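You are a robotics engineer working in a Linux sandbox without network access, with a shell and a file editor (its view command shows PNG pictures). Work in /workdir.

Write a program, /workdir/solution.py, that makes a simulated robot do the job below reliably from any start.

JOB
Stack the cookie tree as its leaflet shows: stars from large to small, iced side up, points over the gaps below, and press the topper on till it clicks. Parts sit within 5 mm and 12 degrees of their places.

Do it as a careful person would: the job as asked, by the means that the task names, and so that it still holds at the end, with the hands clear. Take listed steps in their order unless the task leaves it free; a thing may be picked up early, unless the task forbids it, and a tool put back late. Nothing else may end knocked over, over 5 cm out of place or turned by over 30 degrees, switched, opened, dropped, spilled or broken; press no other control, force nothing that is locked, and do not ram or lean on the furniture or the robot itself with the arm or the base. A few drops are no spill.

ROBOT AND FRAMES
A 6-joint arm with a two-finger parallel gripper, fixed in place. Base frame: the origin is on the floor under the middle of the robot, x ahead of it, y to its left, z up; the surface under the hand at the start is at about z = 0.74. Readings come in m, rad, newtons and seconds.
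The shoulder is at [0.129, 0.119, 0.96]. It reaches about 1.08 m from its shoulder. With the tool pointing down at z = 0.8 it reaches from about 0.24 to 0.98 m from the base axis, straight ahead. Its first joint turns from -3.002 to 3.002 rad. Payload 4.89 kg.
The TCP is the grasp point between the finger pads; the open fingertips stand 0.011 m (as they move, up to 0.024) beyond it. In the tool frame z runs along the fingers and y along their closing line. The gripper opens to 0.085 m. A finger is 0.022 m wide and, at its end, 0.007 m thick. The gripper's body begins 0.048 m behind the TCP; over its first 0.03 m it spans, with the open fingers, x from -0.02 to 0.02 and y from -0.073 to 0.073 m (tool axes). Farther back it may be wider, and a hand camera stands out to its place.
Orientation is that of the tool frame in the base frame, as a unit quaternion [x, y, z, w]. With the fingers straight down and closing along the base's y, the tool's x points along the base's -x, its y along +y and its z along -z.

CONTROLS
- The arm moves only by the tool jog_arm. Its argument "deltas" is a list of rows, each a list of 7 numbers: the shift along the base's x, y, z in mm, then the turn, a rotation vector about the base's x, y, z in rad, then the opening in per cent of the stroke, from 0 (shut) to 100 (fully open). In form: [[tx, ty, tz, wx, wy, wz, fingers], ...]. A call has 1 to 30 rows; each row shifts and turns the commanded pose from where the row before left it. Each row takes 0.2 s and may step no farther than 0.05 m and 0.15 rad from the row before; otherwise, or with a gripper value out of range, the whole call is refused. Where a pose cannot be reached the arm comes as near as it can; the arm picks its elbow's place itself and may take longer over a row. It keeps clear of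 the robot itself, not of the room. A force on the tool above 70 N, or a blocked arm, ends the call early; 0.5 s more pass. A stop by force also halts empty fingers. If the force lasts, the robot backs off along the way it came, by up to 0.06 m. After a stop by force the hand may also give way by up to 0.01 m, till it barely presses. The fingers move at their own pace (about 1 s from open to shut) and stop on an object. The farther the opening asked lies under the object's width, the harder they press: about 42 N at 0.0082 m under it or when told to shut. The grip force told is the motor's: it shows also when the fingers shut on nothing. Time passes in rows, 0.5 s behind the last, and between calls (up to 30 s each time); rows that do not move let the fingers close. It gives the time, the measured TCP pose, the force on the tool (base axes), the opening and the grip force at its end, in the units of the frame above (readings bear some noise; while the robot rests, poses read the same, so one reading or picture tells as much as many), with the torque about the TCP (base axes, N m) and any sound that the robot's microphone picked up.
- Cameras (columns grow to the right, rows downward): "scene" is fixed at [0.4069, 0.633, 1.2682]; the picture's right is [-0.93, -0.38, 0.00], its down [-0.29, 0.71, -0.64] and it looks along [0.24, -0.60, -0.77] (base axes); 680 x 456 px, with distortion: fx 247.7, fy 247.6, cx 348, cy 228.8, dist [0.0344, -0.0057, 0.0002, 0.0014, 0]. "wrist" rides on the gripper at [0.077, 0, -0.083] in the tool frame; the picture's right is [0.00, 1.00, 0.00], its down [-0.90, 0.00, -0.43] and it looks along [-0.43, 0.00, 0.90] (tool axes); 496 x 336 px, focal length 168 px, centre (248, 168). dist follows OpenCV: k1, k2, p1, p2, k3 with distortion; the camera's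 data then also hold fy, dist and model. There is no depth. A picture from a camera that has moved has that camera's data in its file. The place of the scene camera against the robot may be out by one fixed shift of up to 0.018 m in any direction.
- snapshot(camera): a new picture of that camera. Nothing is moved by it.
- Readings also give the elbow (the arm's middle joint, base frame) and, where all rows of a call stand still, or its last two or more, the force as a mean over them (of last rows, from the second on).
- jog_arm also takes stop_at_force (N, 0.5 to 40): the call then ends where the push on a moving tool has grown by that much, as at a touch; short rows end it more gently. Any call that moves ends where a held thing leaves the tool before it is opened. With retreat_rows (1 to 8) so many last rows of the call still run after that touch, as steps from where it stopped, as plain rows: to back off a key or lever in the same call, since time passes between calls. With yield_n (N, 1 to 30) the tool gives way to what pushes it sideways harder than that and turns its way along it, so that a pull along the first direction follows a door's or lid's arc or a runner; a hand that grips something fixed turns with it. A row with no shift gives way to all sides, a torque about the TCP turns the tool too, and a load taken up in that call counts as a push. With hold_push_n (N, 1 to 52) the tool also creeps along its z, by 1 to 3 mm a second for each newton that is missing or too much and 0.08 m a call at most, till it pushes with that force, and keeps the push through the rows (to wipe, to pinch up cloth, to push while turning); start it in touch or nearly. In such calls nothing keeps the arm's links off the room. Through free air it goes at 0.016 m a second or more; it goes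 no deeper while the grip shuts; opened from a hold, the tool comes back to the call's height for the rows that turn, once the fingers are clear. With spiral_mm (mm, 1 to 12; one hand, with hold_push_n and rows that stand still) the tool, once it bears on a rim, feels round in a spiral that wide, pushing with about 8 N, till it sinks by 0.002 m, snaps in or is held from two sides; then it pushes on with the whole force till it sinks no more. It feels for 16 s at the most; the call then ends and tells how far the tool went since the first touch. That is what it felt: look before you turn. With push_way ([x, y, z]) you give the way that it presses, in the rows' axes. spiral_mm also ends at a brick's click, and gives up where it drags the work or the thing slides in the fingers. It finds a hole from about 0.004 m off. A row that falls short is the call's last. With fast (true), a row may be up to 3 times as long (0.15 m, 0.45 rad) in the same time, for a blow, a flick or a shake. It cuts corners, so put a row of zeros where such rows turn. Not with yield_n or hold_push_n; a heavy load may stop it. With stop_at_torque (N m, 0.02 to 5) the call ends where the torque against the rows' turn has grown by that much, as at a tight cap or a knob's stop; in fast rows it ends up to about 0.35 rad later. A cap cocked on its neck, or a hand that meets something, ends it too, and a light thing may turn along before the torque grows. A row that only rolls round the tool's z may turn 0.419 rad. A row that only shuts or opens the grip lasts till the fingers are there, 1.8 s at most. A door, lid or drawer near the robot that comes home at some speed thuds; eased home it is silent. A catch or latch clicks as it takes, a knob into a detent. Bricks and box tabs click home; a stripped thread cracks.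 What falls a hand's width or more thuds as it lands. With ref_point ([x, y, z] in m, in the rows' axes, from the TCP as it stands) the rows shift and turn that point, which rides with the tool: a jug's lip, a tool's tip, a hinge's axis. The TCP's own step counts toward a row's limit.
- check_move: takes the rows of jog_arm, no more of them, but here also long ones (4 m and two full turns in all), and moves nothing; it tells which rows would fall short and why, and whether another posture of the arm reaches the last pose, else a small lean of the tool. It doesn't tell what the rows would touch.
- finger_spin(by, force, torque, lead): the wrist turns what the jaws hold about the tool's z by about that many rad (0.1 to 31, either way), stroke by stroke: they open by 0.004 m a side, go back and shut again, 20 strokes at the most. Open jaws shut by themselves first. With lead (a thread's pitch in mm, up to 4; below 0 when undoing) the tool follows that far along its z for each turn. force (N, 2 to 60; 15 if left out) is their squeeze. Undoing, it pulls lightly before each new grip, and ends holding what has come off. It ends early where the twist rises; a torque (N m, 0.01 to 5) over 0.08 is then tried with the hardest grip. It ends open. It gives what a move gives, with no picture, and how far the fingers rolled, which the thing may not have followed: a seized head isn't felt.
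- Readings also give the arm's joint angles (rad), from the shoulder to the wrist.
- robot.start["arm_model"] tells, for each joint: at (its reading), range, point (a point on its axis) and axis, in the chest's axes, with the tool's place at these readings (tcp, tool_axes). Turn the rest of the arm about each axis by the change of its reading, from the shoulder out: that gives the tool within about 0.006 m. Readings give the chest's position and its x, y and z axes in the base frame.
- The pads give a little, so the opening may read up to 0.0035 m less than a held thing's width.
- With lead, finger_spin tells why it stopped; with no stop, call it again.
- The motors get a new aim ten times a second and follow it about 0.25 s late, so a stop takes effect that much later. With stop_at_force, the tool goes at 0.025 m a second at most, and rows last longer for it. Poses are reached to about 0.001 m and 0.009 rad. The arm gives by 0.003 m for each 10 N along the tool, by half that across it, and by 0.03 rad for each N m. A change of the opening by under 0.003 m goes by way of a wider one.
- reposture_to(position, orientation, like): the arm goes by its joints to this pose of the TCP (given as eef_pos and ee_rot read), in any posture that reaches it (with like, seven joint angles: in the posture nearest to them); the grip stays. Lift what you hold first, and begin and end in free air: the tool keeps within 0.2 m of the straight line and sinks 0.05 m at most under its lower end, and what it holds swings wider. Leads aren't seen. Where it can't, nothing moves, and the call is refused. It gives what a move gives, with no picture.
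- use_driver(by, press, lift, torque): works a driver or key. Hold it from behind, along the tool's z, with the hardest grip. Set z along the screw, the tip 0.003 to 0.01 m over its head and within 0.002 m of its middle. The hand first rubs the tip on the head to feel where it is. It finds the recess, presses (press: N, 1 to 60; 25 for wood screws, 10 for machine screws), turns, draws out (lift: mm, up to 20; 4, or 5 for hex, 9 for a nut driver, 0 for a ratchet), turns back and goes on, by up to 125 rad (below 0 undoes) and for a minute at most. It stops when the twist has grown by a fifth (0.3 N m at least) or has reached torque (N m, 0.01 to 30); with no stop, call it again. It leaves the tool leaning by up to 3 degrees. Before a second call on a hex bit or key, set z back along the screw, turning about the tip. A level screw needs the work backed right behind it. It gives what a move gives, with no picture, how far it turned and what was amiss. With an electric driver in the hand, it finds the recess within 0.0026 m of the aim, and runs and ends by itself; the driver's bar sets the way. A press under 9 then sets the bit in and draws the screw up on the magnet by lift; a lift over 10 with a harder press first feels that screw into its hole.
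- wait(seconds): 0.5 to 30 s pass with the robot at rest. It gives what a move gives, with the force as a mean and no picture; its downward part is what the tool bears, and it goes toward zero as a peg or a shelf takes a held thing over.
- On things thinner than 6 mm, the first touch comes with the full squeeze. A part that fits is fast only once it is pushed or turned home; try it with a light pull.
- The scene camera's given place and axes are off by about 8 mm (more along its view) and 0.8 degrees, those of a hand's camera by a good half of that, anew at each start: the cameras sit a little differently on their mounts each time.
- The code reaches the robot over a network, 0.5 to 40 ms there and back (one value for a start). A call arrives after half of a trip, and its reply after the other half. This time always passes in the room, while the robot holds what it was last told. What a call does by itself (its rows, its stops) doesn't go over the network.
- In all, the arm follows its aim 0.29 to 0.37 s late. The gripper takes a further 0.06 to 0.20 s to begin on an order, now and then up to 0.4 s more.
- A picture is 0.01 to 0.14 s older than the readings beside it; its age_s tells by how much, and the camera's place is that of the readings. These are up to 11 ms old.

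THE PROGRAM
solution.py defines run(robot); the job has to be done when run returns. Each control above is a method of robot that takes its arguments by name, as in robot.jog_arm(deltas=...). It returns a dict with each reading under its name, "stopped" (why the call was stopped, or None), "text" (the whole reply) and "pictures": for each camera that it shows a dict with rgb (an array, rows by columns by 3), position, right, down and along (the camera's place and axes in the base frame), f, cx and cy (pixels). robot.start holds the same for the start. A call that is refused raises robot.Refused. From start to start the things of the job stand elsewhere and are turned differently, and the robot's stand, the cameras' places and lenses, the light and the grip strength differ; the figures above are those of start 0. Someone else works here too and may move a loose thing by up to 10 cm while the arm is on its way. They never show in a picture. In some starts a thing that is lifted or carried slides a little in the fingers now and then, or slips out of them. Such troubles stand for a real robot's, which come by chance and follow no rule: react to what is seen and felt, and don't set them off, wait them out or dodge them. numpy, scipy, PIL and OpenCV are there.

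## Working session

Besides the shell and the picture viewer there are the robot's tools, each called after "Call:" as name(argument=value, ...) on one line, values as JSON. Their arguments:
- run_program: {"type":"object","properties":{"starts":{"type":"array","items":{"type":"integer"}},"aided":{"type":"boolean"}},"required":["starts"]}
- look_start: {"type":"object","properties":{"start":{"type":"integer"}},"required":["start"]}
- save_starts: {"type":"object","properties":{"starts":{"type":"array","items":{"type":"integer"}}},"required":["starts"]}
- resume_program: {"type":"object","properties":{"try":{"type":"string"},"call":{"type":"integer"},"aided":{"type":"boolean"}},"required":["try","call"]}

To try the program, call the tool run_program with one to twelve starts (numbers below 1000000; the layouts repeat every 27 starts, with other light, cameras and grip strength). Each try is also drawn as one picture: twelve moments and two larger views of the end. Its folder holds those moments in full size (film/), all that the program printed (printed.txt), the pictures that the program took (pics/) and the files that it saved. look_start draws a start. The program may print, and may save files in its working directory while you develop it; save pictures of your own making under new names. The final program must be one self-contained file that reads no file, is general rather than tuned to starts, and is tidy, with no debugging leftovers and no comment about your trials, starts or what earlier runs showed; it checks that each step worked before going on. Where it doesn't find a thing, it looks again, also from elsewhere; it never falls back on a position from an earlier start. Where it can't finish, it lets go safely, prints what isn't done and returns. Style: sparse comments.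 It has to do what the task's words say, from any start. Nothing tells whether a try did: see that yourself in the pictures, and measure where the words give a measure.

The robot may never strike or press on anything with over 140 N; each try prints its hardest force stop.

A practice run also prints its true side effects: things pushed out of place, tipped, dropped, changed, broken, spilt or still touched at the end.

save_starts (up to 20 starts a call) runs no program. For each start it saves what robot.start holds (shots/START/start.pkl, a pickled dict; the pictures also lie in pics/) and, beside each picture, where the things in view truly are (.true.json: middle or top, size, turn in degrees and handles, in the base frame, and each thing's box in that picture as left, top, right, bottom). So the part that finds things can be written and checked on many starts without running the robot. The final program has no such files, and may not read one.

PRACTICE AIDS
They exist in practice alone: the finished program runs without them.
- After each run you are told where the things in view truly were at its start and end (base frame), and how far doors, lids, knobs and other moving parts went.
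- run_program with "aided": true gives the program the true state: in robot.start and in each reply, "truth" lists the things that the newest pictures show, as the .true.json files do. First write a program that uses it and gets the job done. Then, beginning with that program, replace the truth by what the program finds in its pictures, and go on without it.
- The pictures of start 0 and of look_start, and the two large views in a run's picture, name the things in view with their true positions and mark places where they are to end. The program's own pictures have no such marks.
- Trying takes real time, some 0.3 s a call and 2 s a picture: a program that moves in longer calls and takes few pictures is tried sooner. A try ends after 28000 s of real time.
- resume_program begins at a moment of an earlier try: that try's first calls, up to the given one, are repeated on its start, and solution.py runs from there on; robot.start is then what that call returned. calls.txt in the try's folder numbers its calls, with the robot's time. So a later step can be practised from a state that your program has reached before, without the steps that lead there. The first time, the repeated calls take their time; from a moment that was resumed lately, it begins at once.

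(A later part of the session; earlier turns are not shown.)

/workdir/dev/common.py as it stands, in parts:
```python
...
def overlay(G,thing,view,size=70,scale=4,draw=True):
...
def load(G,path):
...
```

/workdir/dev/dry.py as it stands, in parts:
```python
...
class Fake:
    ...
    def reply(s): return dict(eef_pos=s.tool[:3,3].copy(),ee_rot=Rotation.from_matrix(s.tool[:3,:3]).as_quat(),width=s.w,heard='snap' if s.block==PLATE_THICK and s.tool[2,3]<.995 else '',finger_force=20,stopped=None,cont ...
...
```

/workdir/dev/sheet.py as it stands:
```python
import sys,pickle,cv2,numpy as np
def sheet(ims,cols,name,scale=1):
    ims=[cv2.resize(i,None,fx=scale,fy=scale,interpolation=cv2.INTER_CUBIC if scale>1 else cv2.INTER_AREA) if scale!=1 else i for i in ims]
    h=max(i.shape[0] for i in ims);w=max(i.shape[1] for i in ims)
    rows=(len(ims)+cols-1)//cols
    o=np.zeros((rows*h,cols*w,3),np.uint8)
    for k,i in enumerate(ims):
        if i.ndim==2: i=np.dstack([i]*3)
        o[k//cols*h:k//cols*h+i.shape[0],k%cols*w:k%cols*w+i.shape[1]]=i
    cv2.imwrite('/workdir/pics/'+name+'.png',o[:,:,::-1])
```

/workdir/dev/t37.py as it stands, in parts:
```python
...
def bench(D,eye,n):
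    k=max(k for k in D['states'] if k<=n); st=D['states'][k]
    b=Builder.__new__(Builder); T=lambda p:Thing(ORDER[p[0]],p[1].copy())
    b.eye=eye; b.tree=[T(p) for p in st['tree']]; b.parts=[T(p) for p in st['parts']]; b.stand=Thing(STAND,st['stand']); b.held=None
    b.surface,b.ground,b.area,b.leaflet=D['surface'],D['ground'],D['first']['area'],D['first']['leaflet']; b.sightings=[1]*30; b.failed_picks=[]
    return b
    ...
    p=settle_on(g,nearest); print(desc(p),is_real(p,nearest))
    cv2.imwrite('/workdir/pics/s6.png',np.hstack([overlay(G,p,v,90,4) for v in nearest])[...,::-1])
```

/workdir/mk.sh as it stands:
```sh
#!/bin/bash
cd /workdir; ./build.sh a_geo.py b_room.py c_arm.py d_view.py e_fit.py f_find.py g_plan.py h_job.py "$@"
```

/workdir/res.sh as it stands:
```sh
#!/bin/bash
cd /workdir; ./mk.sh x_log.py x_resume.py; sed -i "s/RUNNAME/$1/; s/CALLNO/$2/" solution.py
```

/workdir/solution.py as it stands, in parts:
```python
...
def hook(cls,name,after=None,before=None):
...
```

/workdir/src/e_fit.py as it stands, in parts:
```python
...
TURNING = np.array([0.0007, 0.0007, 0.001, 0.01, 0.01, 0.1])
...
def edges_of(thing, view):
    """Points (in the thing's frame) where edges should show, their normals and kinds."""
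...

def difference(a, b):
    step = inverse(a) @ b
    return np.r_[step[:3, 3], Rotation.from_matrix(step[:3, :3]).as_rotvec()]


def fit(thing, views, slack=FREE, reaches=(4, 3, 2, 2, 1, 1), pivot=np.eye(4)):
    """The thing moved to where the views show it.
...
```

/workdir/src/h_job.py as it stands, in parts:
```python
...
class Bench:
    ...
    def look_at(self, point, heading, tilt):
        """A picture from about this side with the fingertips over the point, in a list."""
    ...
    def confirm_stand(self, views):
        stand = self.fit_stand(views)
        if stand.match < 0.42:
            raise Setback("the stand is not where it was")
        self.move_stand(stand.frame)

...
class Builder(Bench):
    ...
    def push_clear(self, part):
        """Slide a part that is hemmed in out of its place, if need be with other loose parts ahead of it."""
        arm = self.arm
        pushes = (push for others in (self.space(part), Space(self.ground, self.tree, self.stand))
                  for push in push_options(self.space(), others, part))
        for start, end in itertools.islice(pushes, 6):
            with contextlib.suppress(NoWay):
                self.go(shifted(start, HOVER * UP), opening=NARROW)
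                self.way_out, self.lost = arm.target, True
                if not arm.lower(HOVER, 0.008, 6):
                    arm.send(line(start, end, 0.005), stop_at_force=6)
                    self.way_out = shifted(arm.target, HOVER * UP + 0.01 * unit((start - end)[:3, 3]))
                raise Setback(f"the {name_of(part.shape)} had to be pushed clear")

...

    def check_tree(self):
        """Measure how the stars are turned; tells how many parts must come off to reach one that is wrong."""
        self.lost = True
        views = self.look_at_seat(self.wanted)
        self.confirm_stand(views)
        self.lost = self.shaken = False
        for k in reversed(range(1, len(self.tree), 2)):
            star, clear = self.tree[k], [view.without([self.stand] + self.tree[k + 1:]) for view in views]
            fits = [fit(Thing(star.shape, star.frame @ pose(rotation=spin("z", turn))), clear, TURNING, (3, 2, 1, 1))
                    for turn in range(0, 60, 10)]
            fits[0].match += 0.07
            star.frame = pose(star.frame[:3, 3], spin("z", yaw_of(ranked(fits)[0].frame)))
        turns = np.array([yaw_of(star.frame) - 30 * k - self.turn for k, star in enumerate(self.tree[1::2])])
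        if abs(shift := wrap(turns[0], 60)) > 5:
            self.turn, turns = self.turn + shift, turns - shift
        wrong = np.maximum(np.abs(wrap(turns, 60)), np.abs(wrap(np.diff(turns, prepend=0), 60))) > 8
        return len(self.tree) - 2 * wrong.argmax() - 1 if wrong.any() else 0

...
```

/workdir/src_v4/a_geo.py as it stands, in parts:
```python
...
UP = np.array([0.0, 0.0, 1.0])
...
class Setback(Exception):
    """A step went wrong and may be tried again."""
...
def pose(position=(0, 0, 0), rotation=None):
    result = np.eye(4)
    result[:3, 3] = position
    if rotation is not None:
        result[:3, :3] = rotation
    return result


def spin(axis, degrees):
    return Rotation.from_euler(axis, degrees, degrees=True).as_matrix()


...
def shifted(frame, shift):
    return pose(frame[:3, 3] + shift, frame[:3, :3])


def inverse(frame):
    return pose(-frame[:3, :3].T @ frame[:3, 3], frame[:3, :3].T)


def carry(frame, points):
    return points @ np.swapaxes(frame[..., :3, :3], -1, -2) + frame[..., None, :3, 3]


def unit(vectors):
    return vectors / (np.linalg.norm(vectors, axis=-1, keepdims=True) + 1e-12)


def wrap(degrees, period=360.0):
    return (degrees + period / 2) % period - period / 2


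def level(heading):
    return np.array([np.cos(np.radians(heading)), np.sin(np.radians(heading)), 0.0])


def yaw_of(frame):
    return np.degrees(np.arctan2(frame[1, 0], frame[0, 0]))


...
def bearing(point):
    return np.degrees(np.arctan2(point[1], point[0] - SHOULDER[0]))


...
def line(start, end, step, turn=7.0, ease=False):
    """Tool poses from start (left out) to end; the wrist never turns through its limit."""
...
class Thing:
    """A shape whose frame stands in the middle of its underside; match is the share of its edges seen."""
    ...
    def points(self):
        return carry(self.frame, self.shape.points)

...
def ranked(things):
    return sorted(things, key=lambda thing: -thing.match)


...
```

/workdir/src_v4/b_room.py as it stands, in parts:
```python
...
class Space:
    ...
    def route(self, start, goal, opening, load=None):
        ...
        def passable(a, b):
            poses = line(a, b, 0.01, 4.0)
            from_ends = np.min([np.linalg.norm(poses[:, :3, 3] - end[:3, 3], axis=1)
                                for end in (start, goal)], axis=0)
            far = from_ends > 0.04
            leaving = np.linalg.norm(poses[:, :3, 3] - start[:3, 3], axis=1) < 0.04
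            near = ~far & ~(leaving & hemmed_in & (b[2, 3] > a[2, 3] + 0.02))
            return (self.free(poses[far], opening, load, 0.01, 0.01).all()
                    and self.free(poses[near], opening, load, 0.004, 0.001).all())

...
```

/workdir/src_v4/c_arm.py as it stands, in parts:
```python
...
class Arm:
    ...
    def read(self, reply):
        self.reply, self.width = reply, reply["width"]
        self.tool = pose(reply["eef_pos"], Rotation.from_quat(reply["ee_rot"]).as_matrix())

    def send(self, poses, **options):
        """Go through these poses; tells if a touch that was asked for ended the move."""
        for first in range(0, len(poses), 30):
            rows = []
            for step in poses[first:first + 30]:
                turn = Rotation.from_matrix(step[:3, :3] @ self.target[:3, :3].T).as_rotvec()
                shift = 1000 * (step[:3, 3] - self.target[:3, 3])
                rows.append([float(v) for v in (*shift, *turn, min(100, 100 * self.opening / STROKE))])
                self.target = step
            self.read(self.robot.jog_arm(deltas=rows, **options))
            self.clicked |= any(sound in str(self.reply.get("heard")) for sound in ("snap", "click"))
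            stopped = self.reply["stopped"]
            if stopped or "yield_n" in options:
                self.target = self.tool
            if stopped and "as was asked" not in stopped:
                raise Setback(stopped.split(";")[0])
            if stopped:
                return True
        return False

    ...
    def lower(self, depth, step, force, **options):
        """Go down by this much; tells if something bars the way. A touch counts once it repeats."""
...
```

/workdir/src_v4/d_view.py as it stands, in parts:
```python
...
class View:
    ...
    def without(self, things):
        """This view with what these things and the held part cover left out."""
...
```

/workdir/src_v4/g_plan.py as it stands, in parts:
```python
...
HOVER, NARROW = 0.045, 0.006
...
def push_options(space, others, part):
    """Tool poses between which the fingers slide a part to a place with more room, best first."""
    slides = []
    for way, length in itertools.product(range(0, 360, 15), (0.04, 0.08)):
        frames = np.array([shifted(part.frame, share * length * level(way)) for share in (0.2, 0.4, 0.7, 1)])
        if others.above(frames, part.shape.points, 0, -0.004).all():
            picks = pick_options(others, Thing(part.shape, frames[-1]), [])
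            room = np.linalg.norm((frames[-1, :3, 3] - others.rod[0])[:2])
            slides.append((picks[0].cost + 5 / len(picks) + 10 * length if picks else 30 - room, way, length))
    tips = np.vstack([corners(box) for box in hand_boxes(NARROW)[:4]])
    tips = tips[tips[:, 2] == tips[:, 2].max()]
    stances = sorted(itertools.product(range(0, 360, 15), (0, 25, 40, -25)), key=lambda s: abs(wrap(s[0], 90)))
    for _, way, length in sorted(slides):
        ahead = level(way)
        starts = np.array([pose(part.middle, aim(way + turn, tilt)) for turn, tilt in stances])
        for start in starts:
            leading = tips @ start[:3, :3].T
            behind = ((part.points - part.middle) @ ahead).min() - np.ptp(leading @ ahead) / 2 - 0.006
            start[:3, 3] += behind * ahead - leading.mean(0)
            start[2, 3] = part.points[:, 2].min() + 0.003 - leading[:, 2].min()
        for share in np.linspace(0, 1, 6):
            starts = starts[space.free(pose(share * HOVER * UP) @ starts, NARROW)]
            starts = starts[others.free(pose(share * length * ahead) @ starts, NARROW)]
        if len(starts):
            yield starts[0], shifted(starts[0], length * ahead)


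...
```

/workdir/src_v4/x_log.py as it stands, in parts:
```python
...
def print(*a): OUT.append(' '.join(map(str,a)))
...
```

```bash
cd /workdir; cat dev/common.py | head -60; cat > dev/t63.py <<'E'
from t37 import *
import t37; globals().update(vars(t37))
D,eye=load(G,'/workdir/runs/026_start52/D.pkl'); b=bench(D,eye,466); b.turn=90.
ps=[q for q in D['pics'] if 461<=q['n']<=466]; print([(q['n'],q['stage'],q['level']) for q in ps],len(b.tree))
views=[q['view'] for q in ps][-2:]
b.confirm_stand(views)
for k in reversed(range(1,len(b.tree),2)):
    star,clear=b.tree[k],[v.without([b.stand]+b.tree[k+1:]) for v in views]
    fits=[fit(Thing(star.shape,star.frame@pose(rotation=spin('z',t))),clear,TURNING,(3,2,1,1)) for t in range(0,60,10)]
    print(k,[len(edges_of(star,v)[0]) for v in clear],' '.join('%.0f:%.2f'%(wrap(yaw_of(f.frame)-yaw_of(star.frame),60),f.match) for f in fits))
cv2.imwrite('/workdir/pics/s6.png',np.hstack([overlay(G,b.tree[5],v.without([b.stand]+b.tree[6:]),140,4) for v in views])[...,::-1])
E
OMP_NUM_THREADS=1 python dev/t63.py
```

```text
import sys,pickle,time
sys.path.insert(0,'/workdir/dev'); sys.path.insert(0,'/workdir')
from sheet import *
import glob,os
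def mods(*names):
    g=sys._getframe(1).f_globals
    for n in names:
        f=glob.glob(f'/workdir/src/{n}_*.py')[0]
        exec(compile(open(f).read(),f,'exec'),g)
np.set_printoptions(precision=4,suppress=True,linewidth=160)
def u8(a): return np.clip(np.nan_to_num(a)*255,0,255).astype(np.uint8)
def overlay(G,thing,view,size=70,scale=4,draw=True):
    u,v=view.project(thing.middle[None])[0]
    u0,v0=int(u)-size//2,int(v)-size//2
    im=cv2.copyMakeBorder(u8(view.rgb),300,300,300,300,cv2.BORDER_CONSTANT)
    u0=int(np.clip(u0,-300,496+300-size)); v0=int(np.clip(v0,-300,336+300-size))
    im=cv2.resize(im[v0+300:v0+300+size,u0+300:u0+300+size],None,fx=scale,fy=scale,interpolation=cv2.INTER_CUBIC)
    if draw:
        pts,n,k=G['edges_of'](thing,view)
        for p,kk in zip(view.project(G['carry'](thing.frame,pts)),k):
            q=(p-[u0,v0]+.5)*scale-.5
            cv2.circle(im,(int(round(q[0])),int(round(q[1]))),1,[(0,255,0),(255,0,255),(0,255,255),(255,0,0)][kk],-1)
    return im
def true_thing(G,t):
    n=t['name']
    sh={'tree stand':G['STAND'],'fondant ring':G['RING'],'sugar topper':G['TOPPER']}.get(n)
    if n=='star cookie': sh=G['STARS'][int(round((.114-t['size'][0])/.01))]
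    if sh is None: return None
    return G['Thing'](sh,G['pose'](np.array(t['centre'])-[0,0,sh.height/2],G['spin']('z',t['yaw'])))
def toolof(G,r): return G['pose'](r['eef_pos'],G['Rotation'].from_quat(r['ee_rot']).as_matrix())
def load(G,path):
    D=pickle.load(open(path,'rb'))
    for f in sorted(glob.glob(os.path.dirname(path)+'/P??.pkl')): D['pics']+=pickle.load(open(f,'rb'))
    eye=G['Eye'].__new__(G['Eye']); eye.gain,eye.offset,eye.seat=D['eye'][:3]; eye.keen=D['eye'][3] if len(D['eye'])>3 else 1.
    for p in D['pics']:
        pic=dict(p['pic']); pic['rgb']=cv2.imdecode(pic['rgb'],cv2.IMREAD_COLOR); p['pic']=pic
        p['view']=G['View'](eye,pic,p['reply']['width'])
    return D,eye
[(461, ['add'], 15), (464, ['check_tree'], 16), (466, ['check_tree'], 16)] 16
15 [74, 75] -1:0.65 2:0.50 20:0.16 30:0.13 -14:0.24 -4:0.54
13 [34, 35] -0:0.42 6:0.21 21:0.10 28:0.08 -19:0.09 -8:0.23
11 [43, 43] 1:0.50 10:0.13 20:0.15 29:0.03 -18:0.14 -10:0.20
9 [23, 25] -1:0.30 9:0.13 20:0.11 -27:0.10 -20:0.06 -10:0.14
7 [41, 41] 0:0.41 9:0.17 20:0.12 -30:0.07 -21:0.11 -10:0.13
5 [38, 40] -0:0.23 10:0.14 19:0.19 -29:0.23 -18:0.18 -11:0.30
3 [48, 46] 1:0.44 11:0.13 21:0.11 29:0.24 -21:0.17 -11:0.13
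1 [48, 43] 0:0.56 10:0.06 20:0.02 30:0.02 -20:0.04 -9:0.08
```

View /workdir/pics/s6.png

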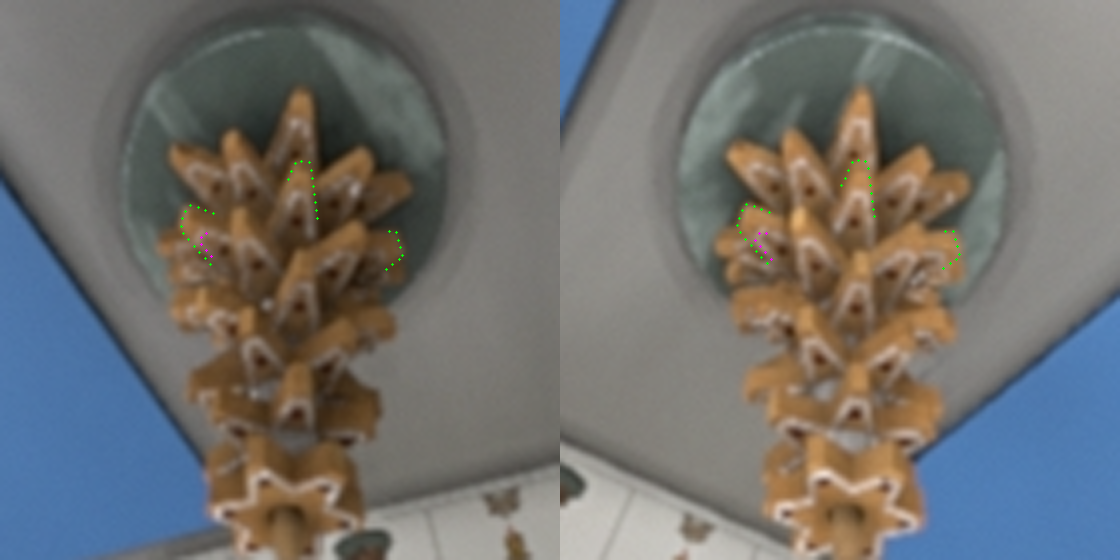

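```bash
cd /workdir; python - <<'E'
import re
def sub(f,a,b):
    s=open('src/'+f).read(); assert s.count(a)==1,(f,a,s.count(a)); open('src/'+f,'w').write(s.replace(a,b))
# C: routes and reach
sub('b_room.py','''            leaving = np.linalg.norm(poses[:, :3, 3] - start[:3, 3], axis=1) < 0.04
''','''            leaving = ((np.linalg.norm(poses[:, :3, 3] - start[:3, 3], axis=1) < 0.04)
                       & (np.linalg.norm(poses[:, :3, :3] - start[:3, :3], axis=(1, 2)) < 0.3))
''')
sub('c_arm.py','''            stopped = self.reply["stopped"]
            if stopped or "yield_n" in options:
                self.target = self.tool
            if stopped and "as was asked" not in stopped:
                raise Setback(stopped.split(";")[0])
            if stopped:
                return True
''','''            stopped, short = self.reply["stopped"], "out of reach" in self.reply["text"]
            miss = np.linalg.norm(difference(self.target, self.tool) * [1, 1, 1, 0.1, 0.1, 0.1])
            if stopped or short or {"yield_n", "hold_push_n"} & set(options):
                self.target = self.tool
            if stopped and "as was asked" not in stopped:
                raise Setback(stopped.split(";")[0])
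            if stopped:
                return True
            if short and miss > 0.008:
                raise Setback("the arm fell short")
''')
d='''def difference(a, b):
    step = inverse(a) @ b
    return np.r_[step[:3, 3], Rotation.from_matrix(step[:3, :3]).as_rotvec()]


'''
sub('e_fit.py',d,'')
sub('a_geo.py','def carry(frame',d+'def carry(frame')
# B: second look before unstacking
sub('h_job.py','''    def check_tree(self):
        """Measure how the stars are turned; tells how many parts must come off to reach one that is wrong."""
''','''    def measured_tree(self, views):
        """The parts of the tree, with the stars turned as these views show them."""
        tree = list(self.tree)
        for k in reversed(range(1, len(tree), 2)):
            star, clear = tree[k], [view.without([self.stand] + tree[k + 1:]) for view in views]
            fits = [fit(Thing(star.shape, star.frame @ pose(rotation=spin("z", turn))), clear, TURNING, (3, 2, 1, 1))
                    for turn in range(0, 60, 10)]
            fits[0].match += 0.07
            tree[k] = Thing(star.shape, pose(star.frame[:3, 3], spin("z", yaw_of(ranked(fits)[0].frame))))
        return tree

    def check_tree(self):
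        """Tells how many parts must come off to reach a star that is wrongly turned."""
''')
sub('h_job.py','''        for k in reversed(range(1, len(self.tree), 2)):
            star, clear = self.tree[k], [view.without([self.stand] + self.tree[k + 1:]) for view in views]
            fits = [fit(Thing(star.shape, star.frame @ pose(rotation=spin("z", turn))), clear, TURNING, (3, 2, 1, 1))
                    for turn in range(0, 60, 10)]
            fits[0].match += 0.07
            star.frame = pose(star.frame[:3, 3], spin("z", yaw_of(ranked(fits)[0].frame)))
''','''        tree = self.measured_tree(views)
        doubtful = [new.middle for new, old in zip(tree, self.tree)
                    if abs(wrap(yaw_of(new.frame) - yaw_of(old.frame), 60)) > 5]
        if doubtful:
            for heading in bearing(doubtful[0]) + np.array([60, 15, -15, -60]):
                views += self.look_at(doubtful[0] - 0.07 * level(heading) + 0.07 * UP, heading, 15)
            tree = self.measured_tree(views)
        self.tree = tree
''')
# A: drag from above
sub('g_plan.py','''    """Tool poses between which the fingers slide a part to a place with more room, best first."""
''','''    """Ways to slide a part to a place with more room, best first: tool pose, shift, and whether from on top."""
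''')
sub('g_plan.py','''    for _, way, length in sorted(slides):
''','''    for on_top, (_, way, length) in itertools.product((False, True), sorted(slides)):
''')
sub('g_plan.py','''            start[:3, 3] += behind * ahead - leading.mean(0)
            start[2, 3] = part.points[:, 2].min() + 0.003 - leading[:, 2].min()
''','''            lowest = leading[leading[:, 2] < leading[:, 2].min() + 0.001].mean(0)
            start[:3, 3] += -lowest if on_top else behind * ahead - leading.mean(0)
            start[2, 3] = (np.max if on_top else np.min)(part.points[:, 2]) + 0.003 - lowest[2]
''')
sub('g_plan.py','''            yield starts[0], shifted(starts[0], length * ahead)
''','''            yield starts[0], length * ahead, on_top
''')
sub('h_job.py','''        for start, end in itertools.islice(pushes, 6):
''','''        for start, shift, on_top in itertools.islice(pushes, 6):
''')
sub('h_job.py','''                if not arm.lower(HOVER, 0.008, 6):
                    arm.send(line(start, end, 0.005), stop_at_force=6)
                    self.way_out = shifted(arm.target, HOVER * UP + 0.01 * unit((start - end)[:3, 3]))
''','''                barred = arm.lower(HOVER, 0.008, 6) or on_top and not arm.lower(0.008, 0.002, 3)
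                if not barred:
                    options = dict(hold_push_n=4, push_way=[0, 0, -1]) if on_top else dict(stop_at_force=6)
                    arm.send(line(arm.target, shifted(arm.target, shift), 0.005), **options)
                    self.way_out = shifted(arm.target, HOVER * UP - 0.01 * unit(shift))
''')
E
./res.sh 026_start50 402; python -c "import ast;ast.parse(open('/workdir/solution.py').read())"
```

```text
(no output)
```

Call:
resume_program(try="026_start50", call=402, aided=true)

```text
start 50: the program ran to its end; ended at 1053 s after 145 calls; force stops 0; side effects: none; picture: runs/027_start50/film.png
truly, at the start (base frame, m): tree stand middle [0.7, 0.24, 0.849], turned -90.0 degrees; fondant ring middle [0.717, 0.485, 0.753], turned -54.0 degrees; star cookie middle [0.859, 0.63, 0.753], turned 122.0 degrees; fondant ring middle [0.538, 0.479, 0.745], turned 45.0 degrees; star cookie middle [0.847, -0.11, 0.754], turned 94.0 degrees; fondant ring middle [0.897, 0.369, 0.753], turned 163.0 degrees; star cookie middle [0.711, -0.171, 0.751], turned -173.0 degrees; fondant ring middle [0.799, 0.392, 0.753], turned -16.0 degrees; star cookie middle [0.509, 0.279, 0.746], turned -147.0 degrees; fondant ring middle [0.672, 0.137, 0.75], turned -12.0 degrees; star cookie middle [0.469, 0.016, 0.746], turned 154.0 degrees; fondant ring middle [0.58, 0.122, 0.745], turned -147.0 degrees; star cookie middle [0.808, 0.487, 0.754], turned 97.0 degrees; fondant ring middle [0.813, 0.202, 0.745], turned 98.0 degrees; star cookie middle [0.665, 0.594, 0.754], turned -15.0 degrees; fondant ring middle [0.631, -0.006, 0.753], turned -1.0 degrees
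truly, at the end (base frame, m): tree stand middle [0.7, 0.24, 0.849], turned -90.0 degrees; star cookie middle [0.7, 0.24, 0.779], turned 90.0 degrees; star cookie middle [0.7, 0.24, 0.802], turned 119.0 degrees; fondant ring middle [0.7, 0.24, 0.881], turned 90.0 degrees; star cookie middle [0.7, 0.239, 0.824], turned -150.0 degrees; star cookie middle [0.7, 0.24, 0.847], turned -180.0 degrees; fondant ring middle [0.701, 0.24, 0.927], turned -97.0 degrees; star cookie middle [0.7, 0.24, 0.87], turned 150.0 degrees; star cookie middle [0.7, 0.241, 0.893], turned 120.0 degrees; fondant ring middle [0.699, 0.24, 0.904], turned -7.0 degrees; star cookie middle [0.699, 0.24, 0.916], turned -30.0 degrees; star cookie middle [0.699, 0.24, 0.939], turned -180.0 degrees; sugar topper middle [0.7, 0.24, 0.97], turned -90.0 degrees
Trying again: the ring had to be pushed clear.
[144 1053s] END 17 cpu 16
```

```bash
cd /workdir; head -20 runs/027_start50/log.txt | cut -c1-220; python - <<'E'
import pickle,numpy as np
D=pickle.load(open('/workdir/runs/027_start50/D.pkl','rb'))
for n,k,o in D['log'][:14]: print(n,{a:b for a,b in k.items() if a!='deltas'},len(k['deltas']),o['time_s'],o['eef_pos'],o['contact_force'],o['stopped'])
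E
```

```text
[0 0s] ADD 14 ring
[5 782s]   PUSH? r(0.671,0.158,0.7400 l0 q0.92)
   [9] ['stopped in row 5: touch'] F[-0.3, 0.5, 1.1] w0.0059 z0.7764
   [10] ['stopped in row 3: touch'] F[0.0, -0.5, -0.2] w0.0059 z0.7764
Trying again: the ring had to be pushed clear.
[19 814s]   stand 2 q0.67 [1.  0.3]
[19 814s]   inspect False 2 r(0.700,0.240,0.9212 l0 q0.27) q0.27 dyaw 3.7 dz -0.8
[33 837s] survey 3 r(0.655,0.159,0.7411 l11 q0.94) topper(0.827,0.137,0.7534 l82 q0.63) 44s(0.884,0.237,0.7398 l2 q0.61)
[33 837s] ADD 14 ring
[39 853s]   take r(0.654,0.159,0.7404 l4 q0.96) TRUE d[-0. -0.  1.] tilt 0 size 24
[44 861s]   fetched True style 43 24 1 ang [ 57. -46.  -2.] w 0.0225 off [ 0.2  0.  -0.3]
[46 867s]   stand 1 q0.51 [-3.2 -0.2]
[48 872s]   stand 2 q0.64 [-1.1 -0.3]
[50 876s]   load q0.60 up -0.7 hinge -0.0 yaw -0.0
   [54] ['stopped in row 4: touch'] F[-0.5, -1.1, -0.4] w0.0225 z0.9506
[55 886s]   let go at r(0.698,0.239,0.9220 l0 q0.00) F [-0.3, 0.7, 0.4] ang [ 15. -43.  -0.]
[58 889s]   inspect True 1 r(0.699,0.240,0.9229 l0 q0.40) q0.40 dyaw 1.1 dz 0.9
[63 897s]   stand 2 q0.67 [1.2 0.5]
[63 897s]   tree surplus 0 turn 90 -0(0) -1(-1) -0(0) 1(0) -1(0) -1(0) 1(0)
[63 897s] ADD 15 44 mm star
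1 {} 15 778.1 [0.644, 0.1502, 0.8021] [0.4, -0.3, 0.4] None
2 {} 1 779.4 [0.644, 0.1503, 0.8021] [-0.2, -0.5, -0.1] None
4 {} 11 782.3 [0.671, 0.1579, 0.8028] [-0.5, -0.1, -0.8] None
6 {} 1 785.3 [0.671, 0.158, 0.8028] [-0.5, 0.2, -0.3] None
7 {} 12 788.4 [0.6696, 0.151, 0.825] [0.2, 0.5, 0.6] None
8 {'stop_at_force': 6} 6 790.8 [0.6695, 0.1509, 0.7804] [0.7, -0.8, -0.7] None
9 {'stop_at_force': 3} 5 792.4 [0.6694, 0.151, 0.7764] [-0.3, 0.5, 1.1] stopped in row 5: the force on the tool changed by as much as was asked; the commanded pose now lies on the row's line, as far along as the tool got
10 {'stop_at_force': 3} 3 793.5 [0.6694, 0.151, 0.7764] [0.0, -0.5, -0.2] stopped in row 3: the force on the tool changed by as much as was asked; the commanded pose now lies on the row's line, as far along as the tool got
11 {'hold_push_n': 4, 'push_way': [0, 0, -1]} 17 797.6 [0.5925, 0.1714, 0.7677] [-0.2, 0.0, -0.7] None
12 {} 4 799.0 [0.6022, 0.1683, 0.8128] [0.6, 0.3, -0.4] None
13 {} 25 804.7 [0.5498, 0.151, 1.1002] [-0.5, -0.1, 0.4] None
14 {} 1 807.0 [0.5498, 0.151, 1.1002] [0.6, -0.3, -0.1] None
16 {} 9 809.9 [0.6509, 0.2475, 0.9915] [-0.4, -0.7, -0.9] None
18 {} 15 813.6 [0.6655, 0.2004, 0.9921] [-0.1, 0.2, 0.6] None
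```

```bash
cd /workdir; cat > sub.py <<'E'
def sub(f,a,b):
    s=open('/workdir/src/'+f).read(); assert s.count(a)==1,(f,a,s.count(a)); open('/workdir/src/'+f,'w').write(s.replace(a,b))
E
python - <<'E'
from sub import sub
sub('h_job.py','''                barred = arm.lower(HOVER, 0.008, 6) or on_top and not arm.lower(0.008, 0.002, 3)
                if not barred:
                    options = dict(hold_push_n=4, push_way=[0, 0, -1]) if on_top else dict(stop_at_force=6)
                    arm.send(line(arm.target, shifted(arm.target, shift), 0.005), **options)
''','''                barred = arm.lower(HOVER, 0.008, 6) or on_top and not arm.lower(0.008, 0.002, 3)
                if not barred:
                    options = dict(hold_push_n=4, push_way=[0, 0, -1]) if on_top else dict(stop_at_force=6)
                    arm.send([arm.target] * 4 + list(line(arm.target, shifted(arm.target, shift), 0.004)), **options)
''')
sub('g_plan.py','''            yield starts[0], length * ahead, on_top
''','''            yield starts[0], (0.035 if on_top else length) * ahead, on_top
''')
import pickle
D=pickle.load(open('/workdir/runs/026_start52/D.pkl','rb')); print([k for k in D['states'] if 400<k<500])
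E
./res.sh 026_start52 461
```

```text
[404, 435, 461, 477, 493]
```

Call:
resume_program(try="026_start52", call=461, aided=true)

```text
start 52: the program ran to its end; ended at 886 s after 32 calls; force stops 0; side effects: none; picture: runs/028_start52/film.png
truly, at the start (base frame, m): tree stand middle [0.796, 0.099, 0.849], turned -87.0 degrees; fondant ring middle [0.838, 0.464, 0.753], turned 86.0 degrees; star cookie middle [0.995, 0.464, 0.754], turned -62.0 degrees; fondant ring middle [0.625, 0.034, 0.745], turned 127.0 degrees; star cookie middle [0.957, -0.3, 0.753], turned -100.0 degrees; fondant ring middle [0.887, 0.463, 0.753], turned 155.0 degrees; star cookie middle [0.952, -0.114, 0.754], turned -40.0 degrees; fondant ring middle [0.776, 0.271, 0.753], turned -161.0 degrees; star cookie middle [0.954, 0.056, 0.746], turned -77.0 degrees; fondant ring middle [0.67, 0.21, 0.745], turned 96.0 degrees; star cookie middle [0.825, -0.24, 0.754], turned 9.0 degrees; fondant ring middle [0.574, -0.222, 0.745], turned 120.0 degrees; star cookie middle [0.71, 0.435, 0.754], turned -42.0 degrees; fondant ring middle [0.614, -0.112, 0.745], turned 5.0 degrees; star cookie middle [0.529, 0.184, 0.746], turned -41.0 degrees; fondant ring middle [0.606, -0.296, 0.745], turned 98.0 degrees
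truly, at the end (base frame, m): tree stand middle [0.796, 0.099, 0.849], turned -87.0 degrees; star cookie middle [0.796, 0.098, 0.779], turned -90.0 degrees; star cookie middle [0.796, 0.098, 0.802], turned -60.0 degrees; star cookie middle [0.796, 0.099, 0.824], turned -30.0 degrees; fondant ring middle [0.796, 0.099, 0.881], turned -163.0 degrees; star cookie middle [0.796, 0.099, 0.847], turned -120.0 degrees; star cookie middle [0.797, 0.099, 0.87], turned 30.0 degrees; fondant ring middle [0.796, 0.099, 0.927], turned 164.0 degrees; star cookie middle [0.796, 0.098, 0.893], turned -60.0 degrees; star cookie middle [0.796, 0.099, 0.916], turned -90.0 degrees; fondant ring middle [0.796, 0.099, 0.904], turned 140.0 degrees; star cookie middle [0.796, 0.098, 0.939], turned 120.0 degrees; sugar topper middle [0.796, 0.099, 0.97], turned 90.0 degrees
[31 886s] END 17 cpu 3
```

```bash
cd /workdir; cat > src/x_force.py <<'E'


def skew(s):
    for k in (3,5): s.tree[k].frame=s.tree[k].frame@pose(rotation=spin('z',-11))
hook(Builder,'check_tree',None,skew)
E
./res.sh 026_start52 461; cat src/x_force.py >> solution.py
```

```text
(no output)
```

Call:
resume_program(try="026_start52", call=461, aided=true)

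```text
start 52: the program ran to its end; ended at 901 s after 40 calls; force stops 0; side effects: none; picture: runs/029_start52/film.png
truly, at the start (base frame, m): tree stand middle [0.796, 0.099, 0.849], turned -87.0 degrees; fondant ring middle [0.838, 0.464, 0.753], turned 86.0 degrees; star cookie middle [0.995, 0.464, 0.754], turned -62.0 degrees; fondant ring middle [0.625, 0.034, 0.745], turned 127.0 degrees; star cookie middle [0.957, -0.3, 0.753], turned -100.0 degrees; fondant ring middle [0.887, 0.463, 0.753], turned 155.0 degrees; star cookie middle [0.952, -0.114, 0.754], turned -40.0 degrees; fondant ring middle [0.776, 0.271, 0.753], turned -161.0 degrees; star cookie middle [0.954, 0.056, 0.746], turned -77.0 degrees; fondant ring middle [0.67, 0.21, 0.745], turned 96.0 degrees; star cookie middle [0.825, -0.24, 0.754], turned 9.0 degrees; fondant ring middle [0.574, -0.222, 0.745], turned 120.0 degrees; star cookie middle [0.71, 0.435, 0.754], turned -42.0 degrees; fondant ring middle [0.614, -0.112, 0.745], turned 5.0 degrees; star cookie middle [0.529, 0.184, 0.746], turned -41.0 degrees; fondant ring middle [0.606, -0.296, 0.745], turned 98.0 degrees
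truly, at the end (base frame, m): tree stand middle [0.796, 0.099, 0.849], turned -87.0 degrees; star cookie middle [0.796, 0.098, 0.779], turned -90.0 degrees; star cookie middle [0.796, 0.098, 0.802], turned -60.0 degrees; star cookie middle [0.796, 0.099, 0.824], turned -30.0 degrees; fondant ring middle [0.796, 0.099, 0.881], turned -163.0 degrees; star cookie middle [0.796, 0.099, 0.847], turned -120.0 degrees; star cookie middle [0.797, 0.099, 0.87], turned 30.0 degrees; fondant ring middle [0.796, 0.099, 0.927], turned 164.0 degrees; star cookie middle [0.796, 0.098, 0.893], turned -60.0 degrees; star cookie middle [0.796, 0.099, 0.916], turned -90.0 degrees; fondant ring middle [0.796, 0.099, 0.904], turned 140.0 degrees; star cookie middle [0.796, 0.098, 0.939], turned 120.0 degrees; sugar topper middle [0.796, 0.099, 0.97], turned 90.0 degrees
[39 901s] END 17 cpu 4
```

```bash
cd /workdir; head -5 runs/029_start52/log.txt | cut -c1-200; cat > dev/t63.py <<'E'
from t37 import *
import t37; globals().update(vars(t37))
D,eye=load(G,'/workdir/runs/029_start52/D.pkl'); b=bench(D,eye,5); b.turn=90.
ps=[q for q in D['pics'] if q['stage']==['check_tree']]; print([(q['n']) for q in ps],len(b.tree))
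views=[q['view'] for q in ps]
b.confirm_stand(views[:2])
for k in reversed(range(1,len(b.tree),2)):
    star,clear=b.tree[k],[v.without([b.stand]+b.tree[k+1:]) for v in views]
    fits=[fit(Thing(star.shape,star.frame@pose(rotation=spin('z',t))),clear,TURNING,(3,2,1,1)) for t in range(0,60,10)]
    print(k,[len(edges_of(star,v)[0]) for v in clear],' '.join('%.0f:%.2f'%(wrap(yaw_of(f.frame)-yaw_of(star.frame),60),f.match) for f in fits))
cv2.imwrite('/workdir/pics/s6.png',np.hstack([overlay(G,b.tree[5],v.without([b.stand]+b.tree[6:]),160,2) for v in views[2:]])[...,::-1])
E
OMP_NUM_THREADS=1 python dev/t63.py
```

```text
[5 841s]   stand 2 q0.72 [ 0.4 -0.4]
[13 853s]   tree surplus 0 turn 90 -0(0) -0(0) -1(0) -0(0) -1(0) -0(0) 1(0) -1(0)
[13 853s] ADD 16 topper
[19 867s]   take topper(0.720,-0.214,0.7480 l0 q0.63) TRUE d[-1. -0.  0.] tilt 0 size 33
[26 876s]   fetched True style 0 9 19 ang [-37.   0.  -0.] w 0.0098 off [0.1 0.  0.5]Traceback (most recent call last):
  File "/workdir/dev/t63.py", line 3, in <module>
    D,eye=load(G,'/workdir/runs/029_start52/D.pkl'); b=bench(D,eye,5); b.turn=90.
                                                       ~~~~~^^^^^^^^^
  File "/workdir/dev/t37.py", line 7, in bench
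    b.surface,b.ground,b.area,b.leaflet=D['surface'],D['ground'],D['first']['area'],D['first']['leaflet']; b.sightings=[1]*30; b.failed_picks=[]
                                                                 ~~~~~~~~~~^^^^^^^^
KeyError: 'area'
```

View /workdir/pics/s6.png

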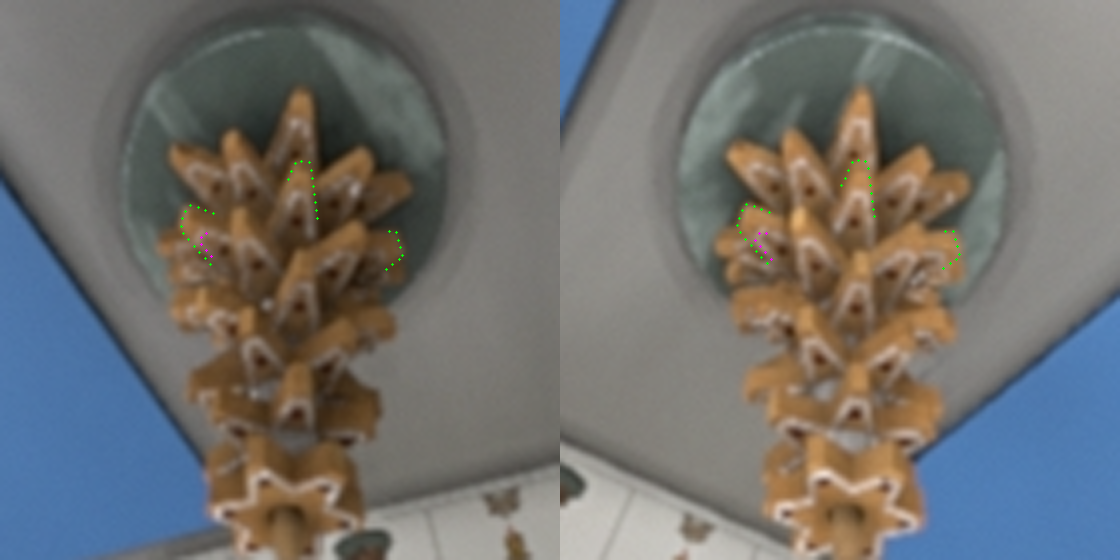

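```bash
cd /workdir; sed -i "s#; b=bench(D,eye,5)#; D['first']=pickle.load(open('/workdir/runs/026_start52/D.pkl','rb'))['first']; b=bench(D,eye,5)#" dev/t63.py; OMP_NUM_THREADS=1 python dev/t63.py
```

```text
[] 16Traceback (most recent call last):
  File "/workdir/dev/t63.py", line 6, in <module>
    b.confirm_stand(views[:2])
    ~~~~~~~~~~~~~~~^^^^^^^^^^^
  File "/workdir/src/h_job.py", line 88, in confirm_stand
    raise Setback("the stand is not where it was")
t37.Setback: the stand is not where it was
```

View /workdir/pics/s6.png

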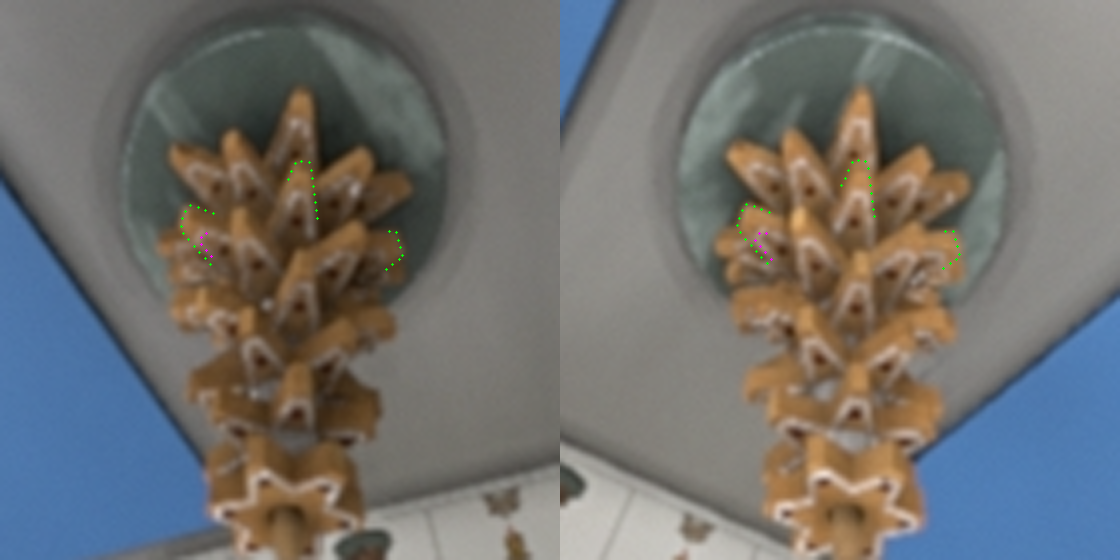

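```bash
cd /workdir; sed -i "s#q\['stage'\]==\['check_tree'\]#'check_tree' in q['stage']#" dev/t63.py; OMP_NUM_THREADS=1 python dev/t63.py
```

```text
[3, 5, 7, 9, 11, 13] 16
15 [74, 72, 0, 0, 0, 0] -1:0.66 2:0.52 19:0.18 29:0.15 -16:0.24 -4:0.54
13 [32, 33, 0, 0, 0, 0] 1:0.40 5:0.25 21:0.07 28:0.08 -19:0.13 -8:0.22
11 [44, 44, 37, 34, 38, 34] -0:0.65 3:0.49 19:0.08 29:0.04 -18:0.08 -6:0.37
9 [23, 25, 151, 117, 146, 148] -1:0.46 8:0.20 18:0.12 -29:0.10 -20:0.11 -7:0.23
7 [43, 39, 87, 103, 89, 95] -0:0.48 7:0.18 20:0.07 -30:0.07 -20:0.05 -8:0.15
5 [36, 37, 99, 87, 100, 101] -0:0.42 10:0.08 19:0.11 -29:0.05 -19:0.08 -10:0.10
3 [50, 48, 86, 91, 85, 80] 0:0.43 10:0.11 20:0.07 30:0.10 -20:0.08 -10:0.11
1 [48, 44, 85, 80, 81, 84] -0:0.62 10:0.06 21:0.05 -30:0.04 -21:0.05 -10:0.06
```

View /workdir/pics/s6.png

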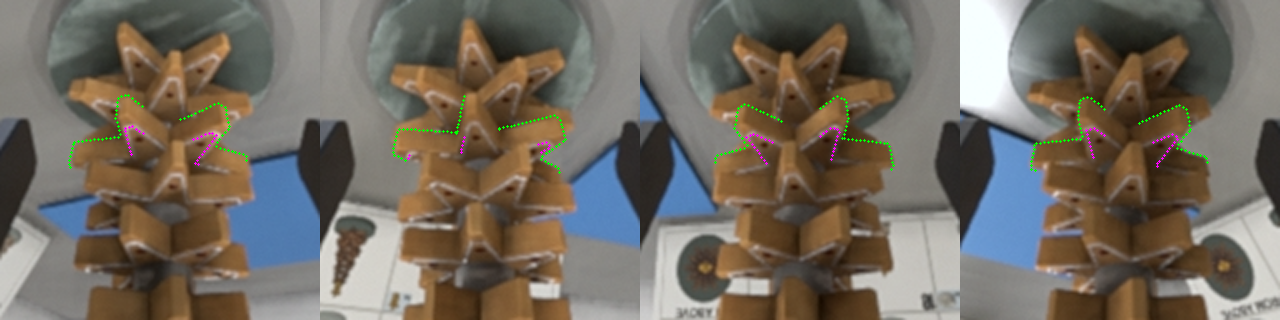

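```bash
cd /workdir; cp -r src src_v5; ./mk.sh x_log.py
```

```text
(no output)
```

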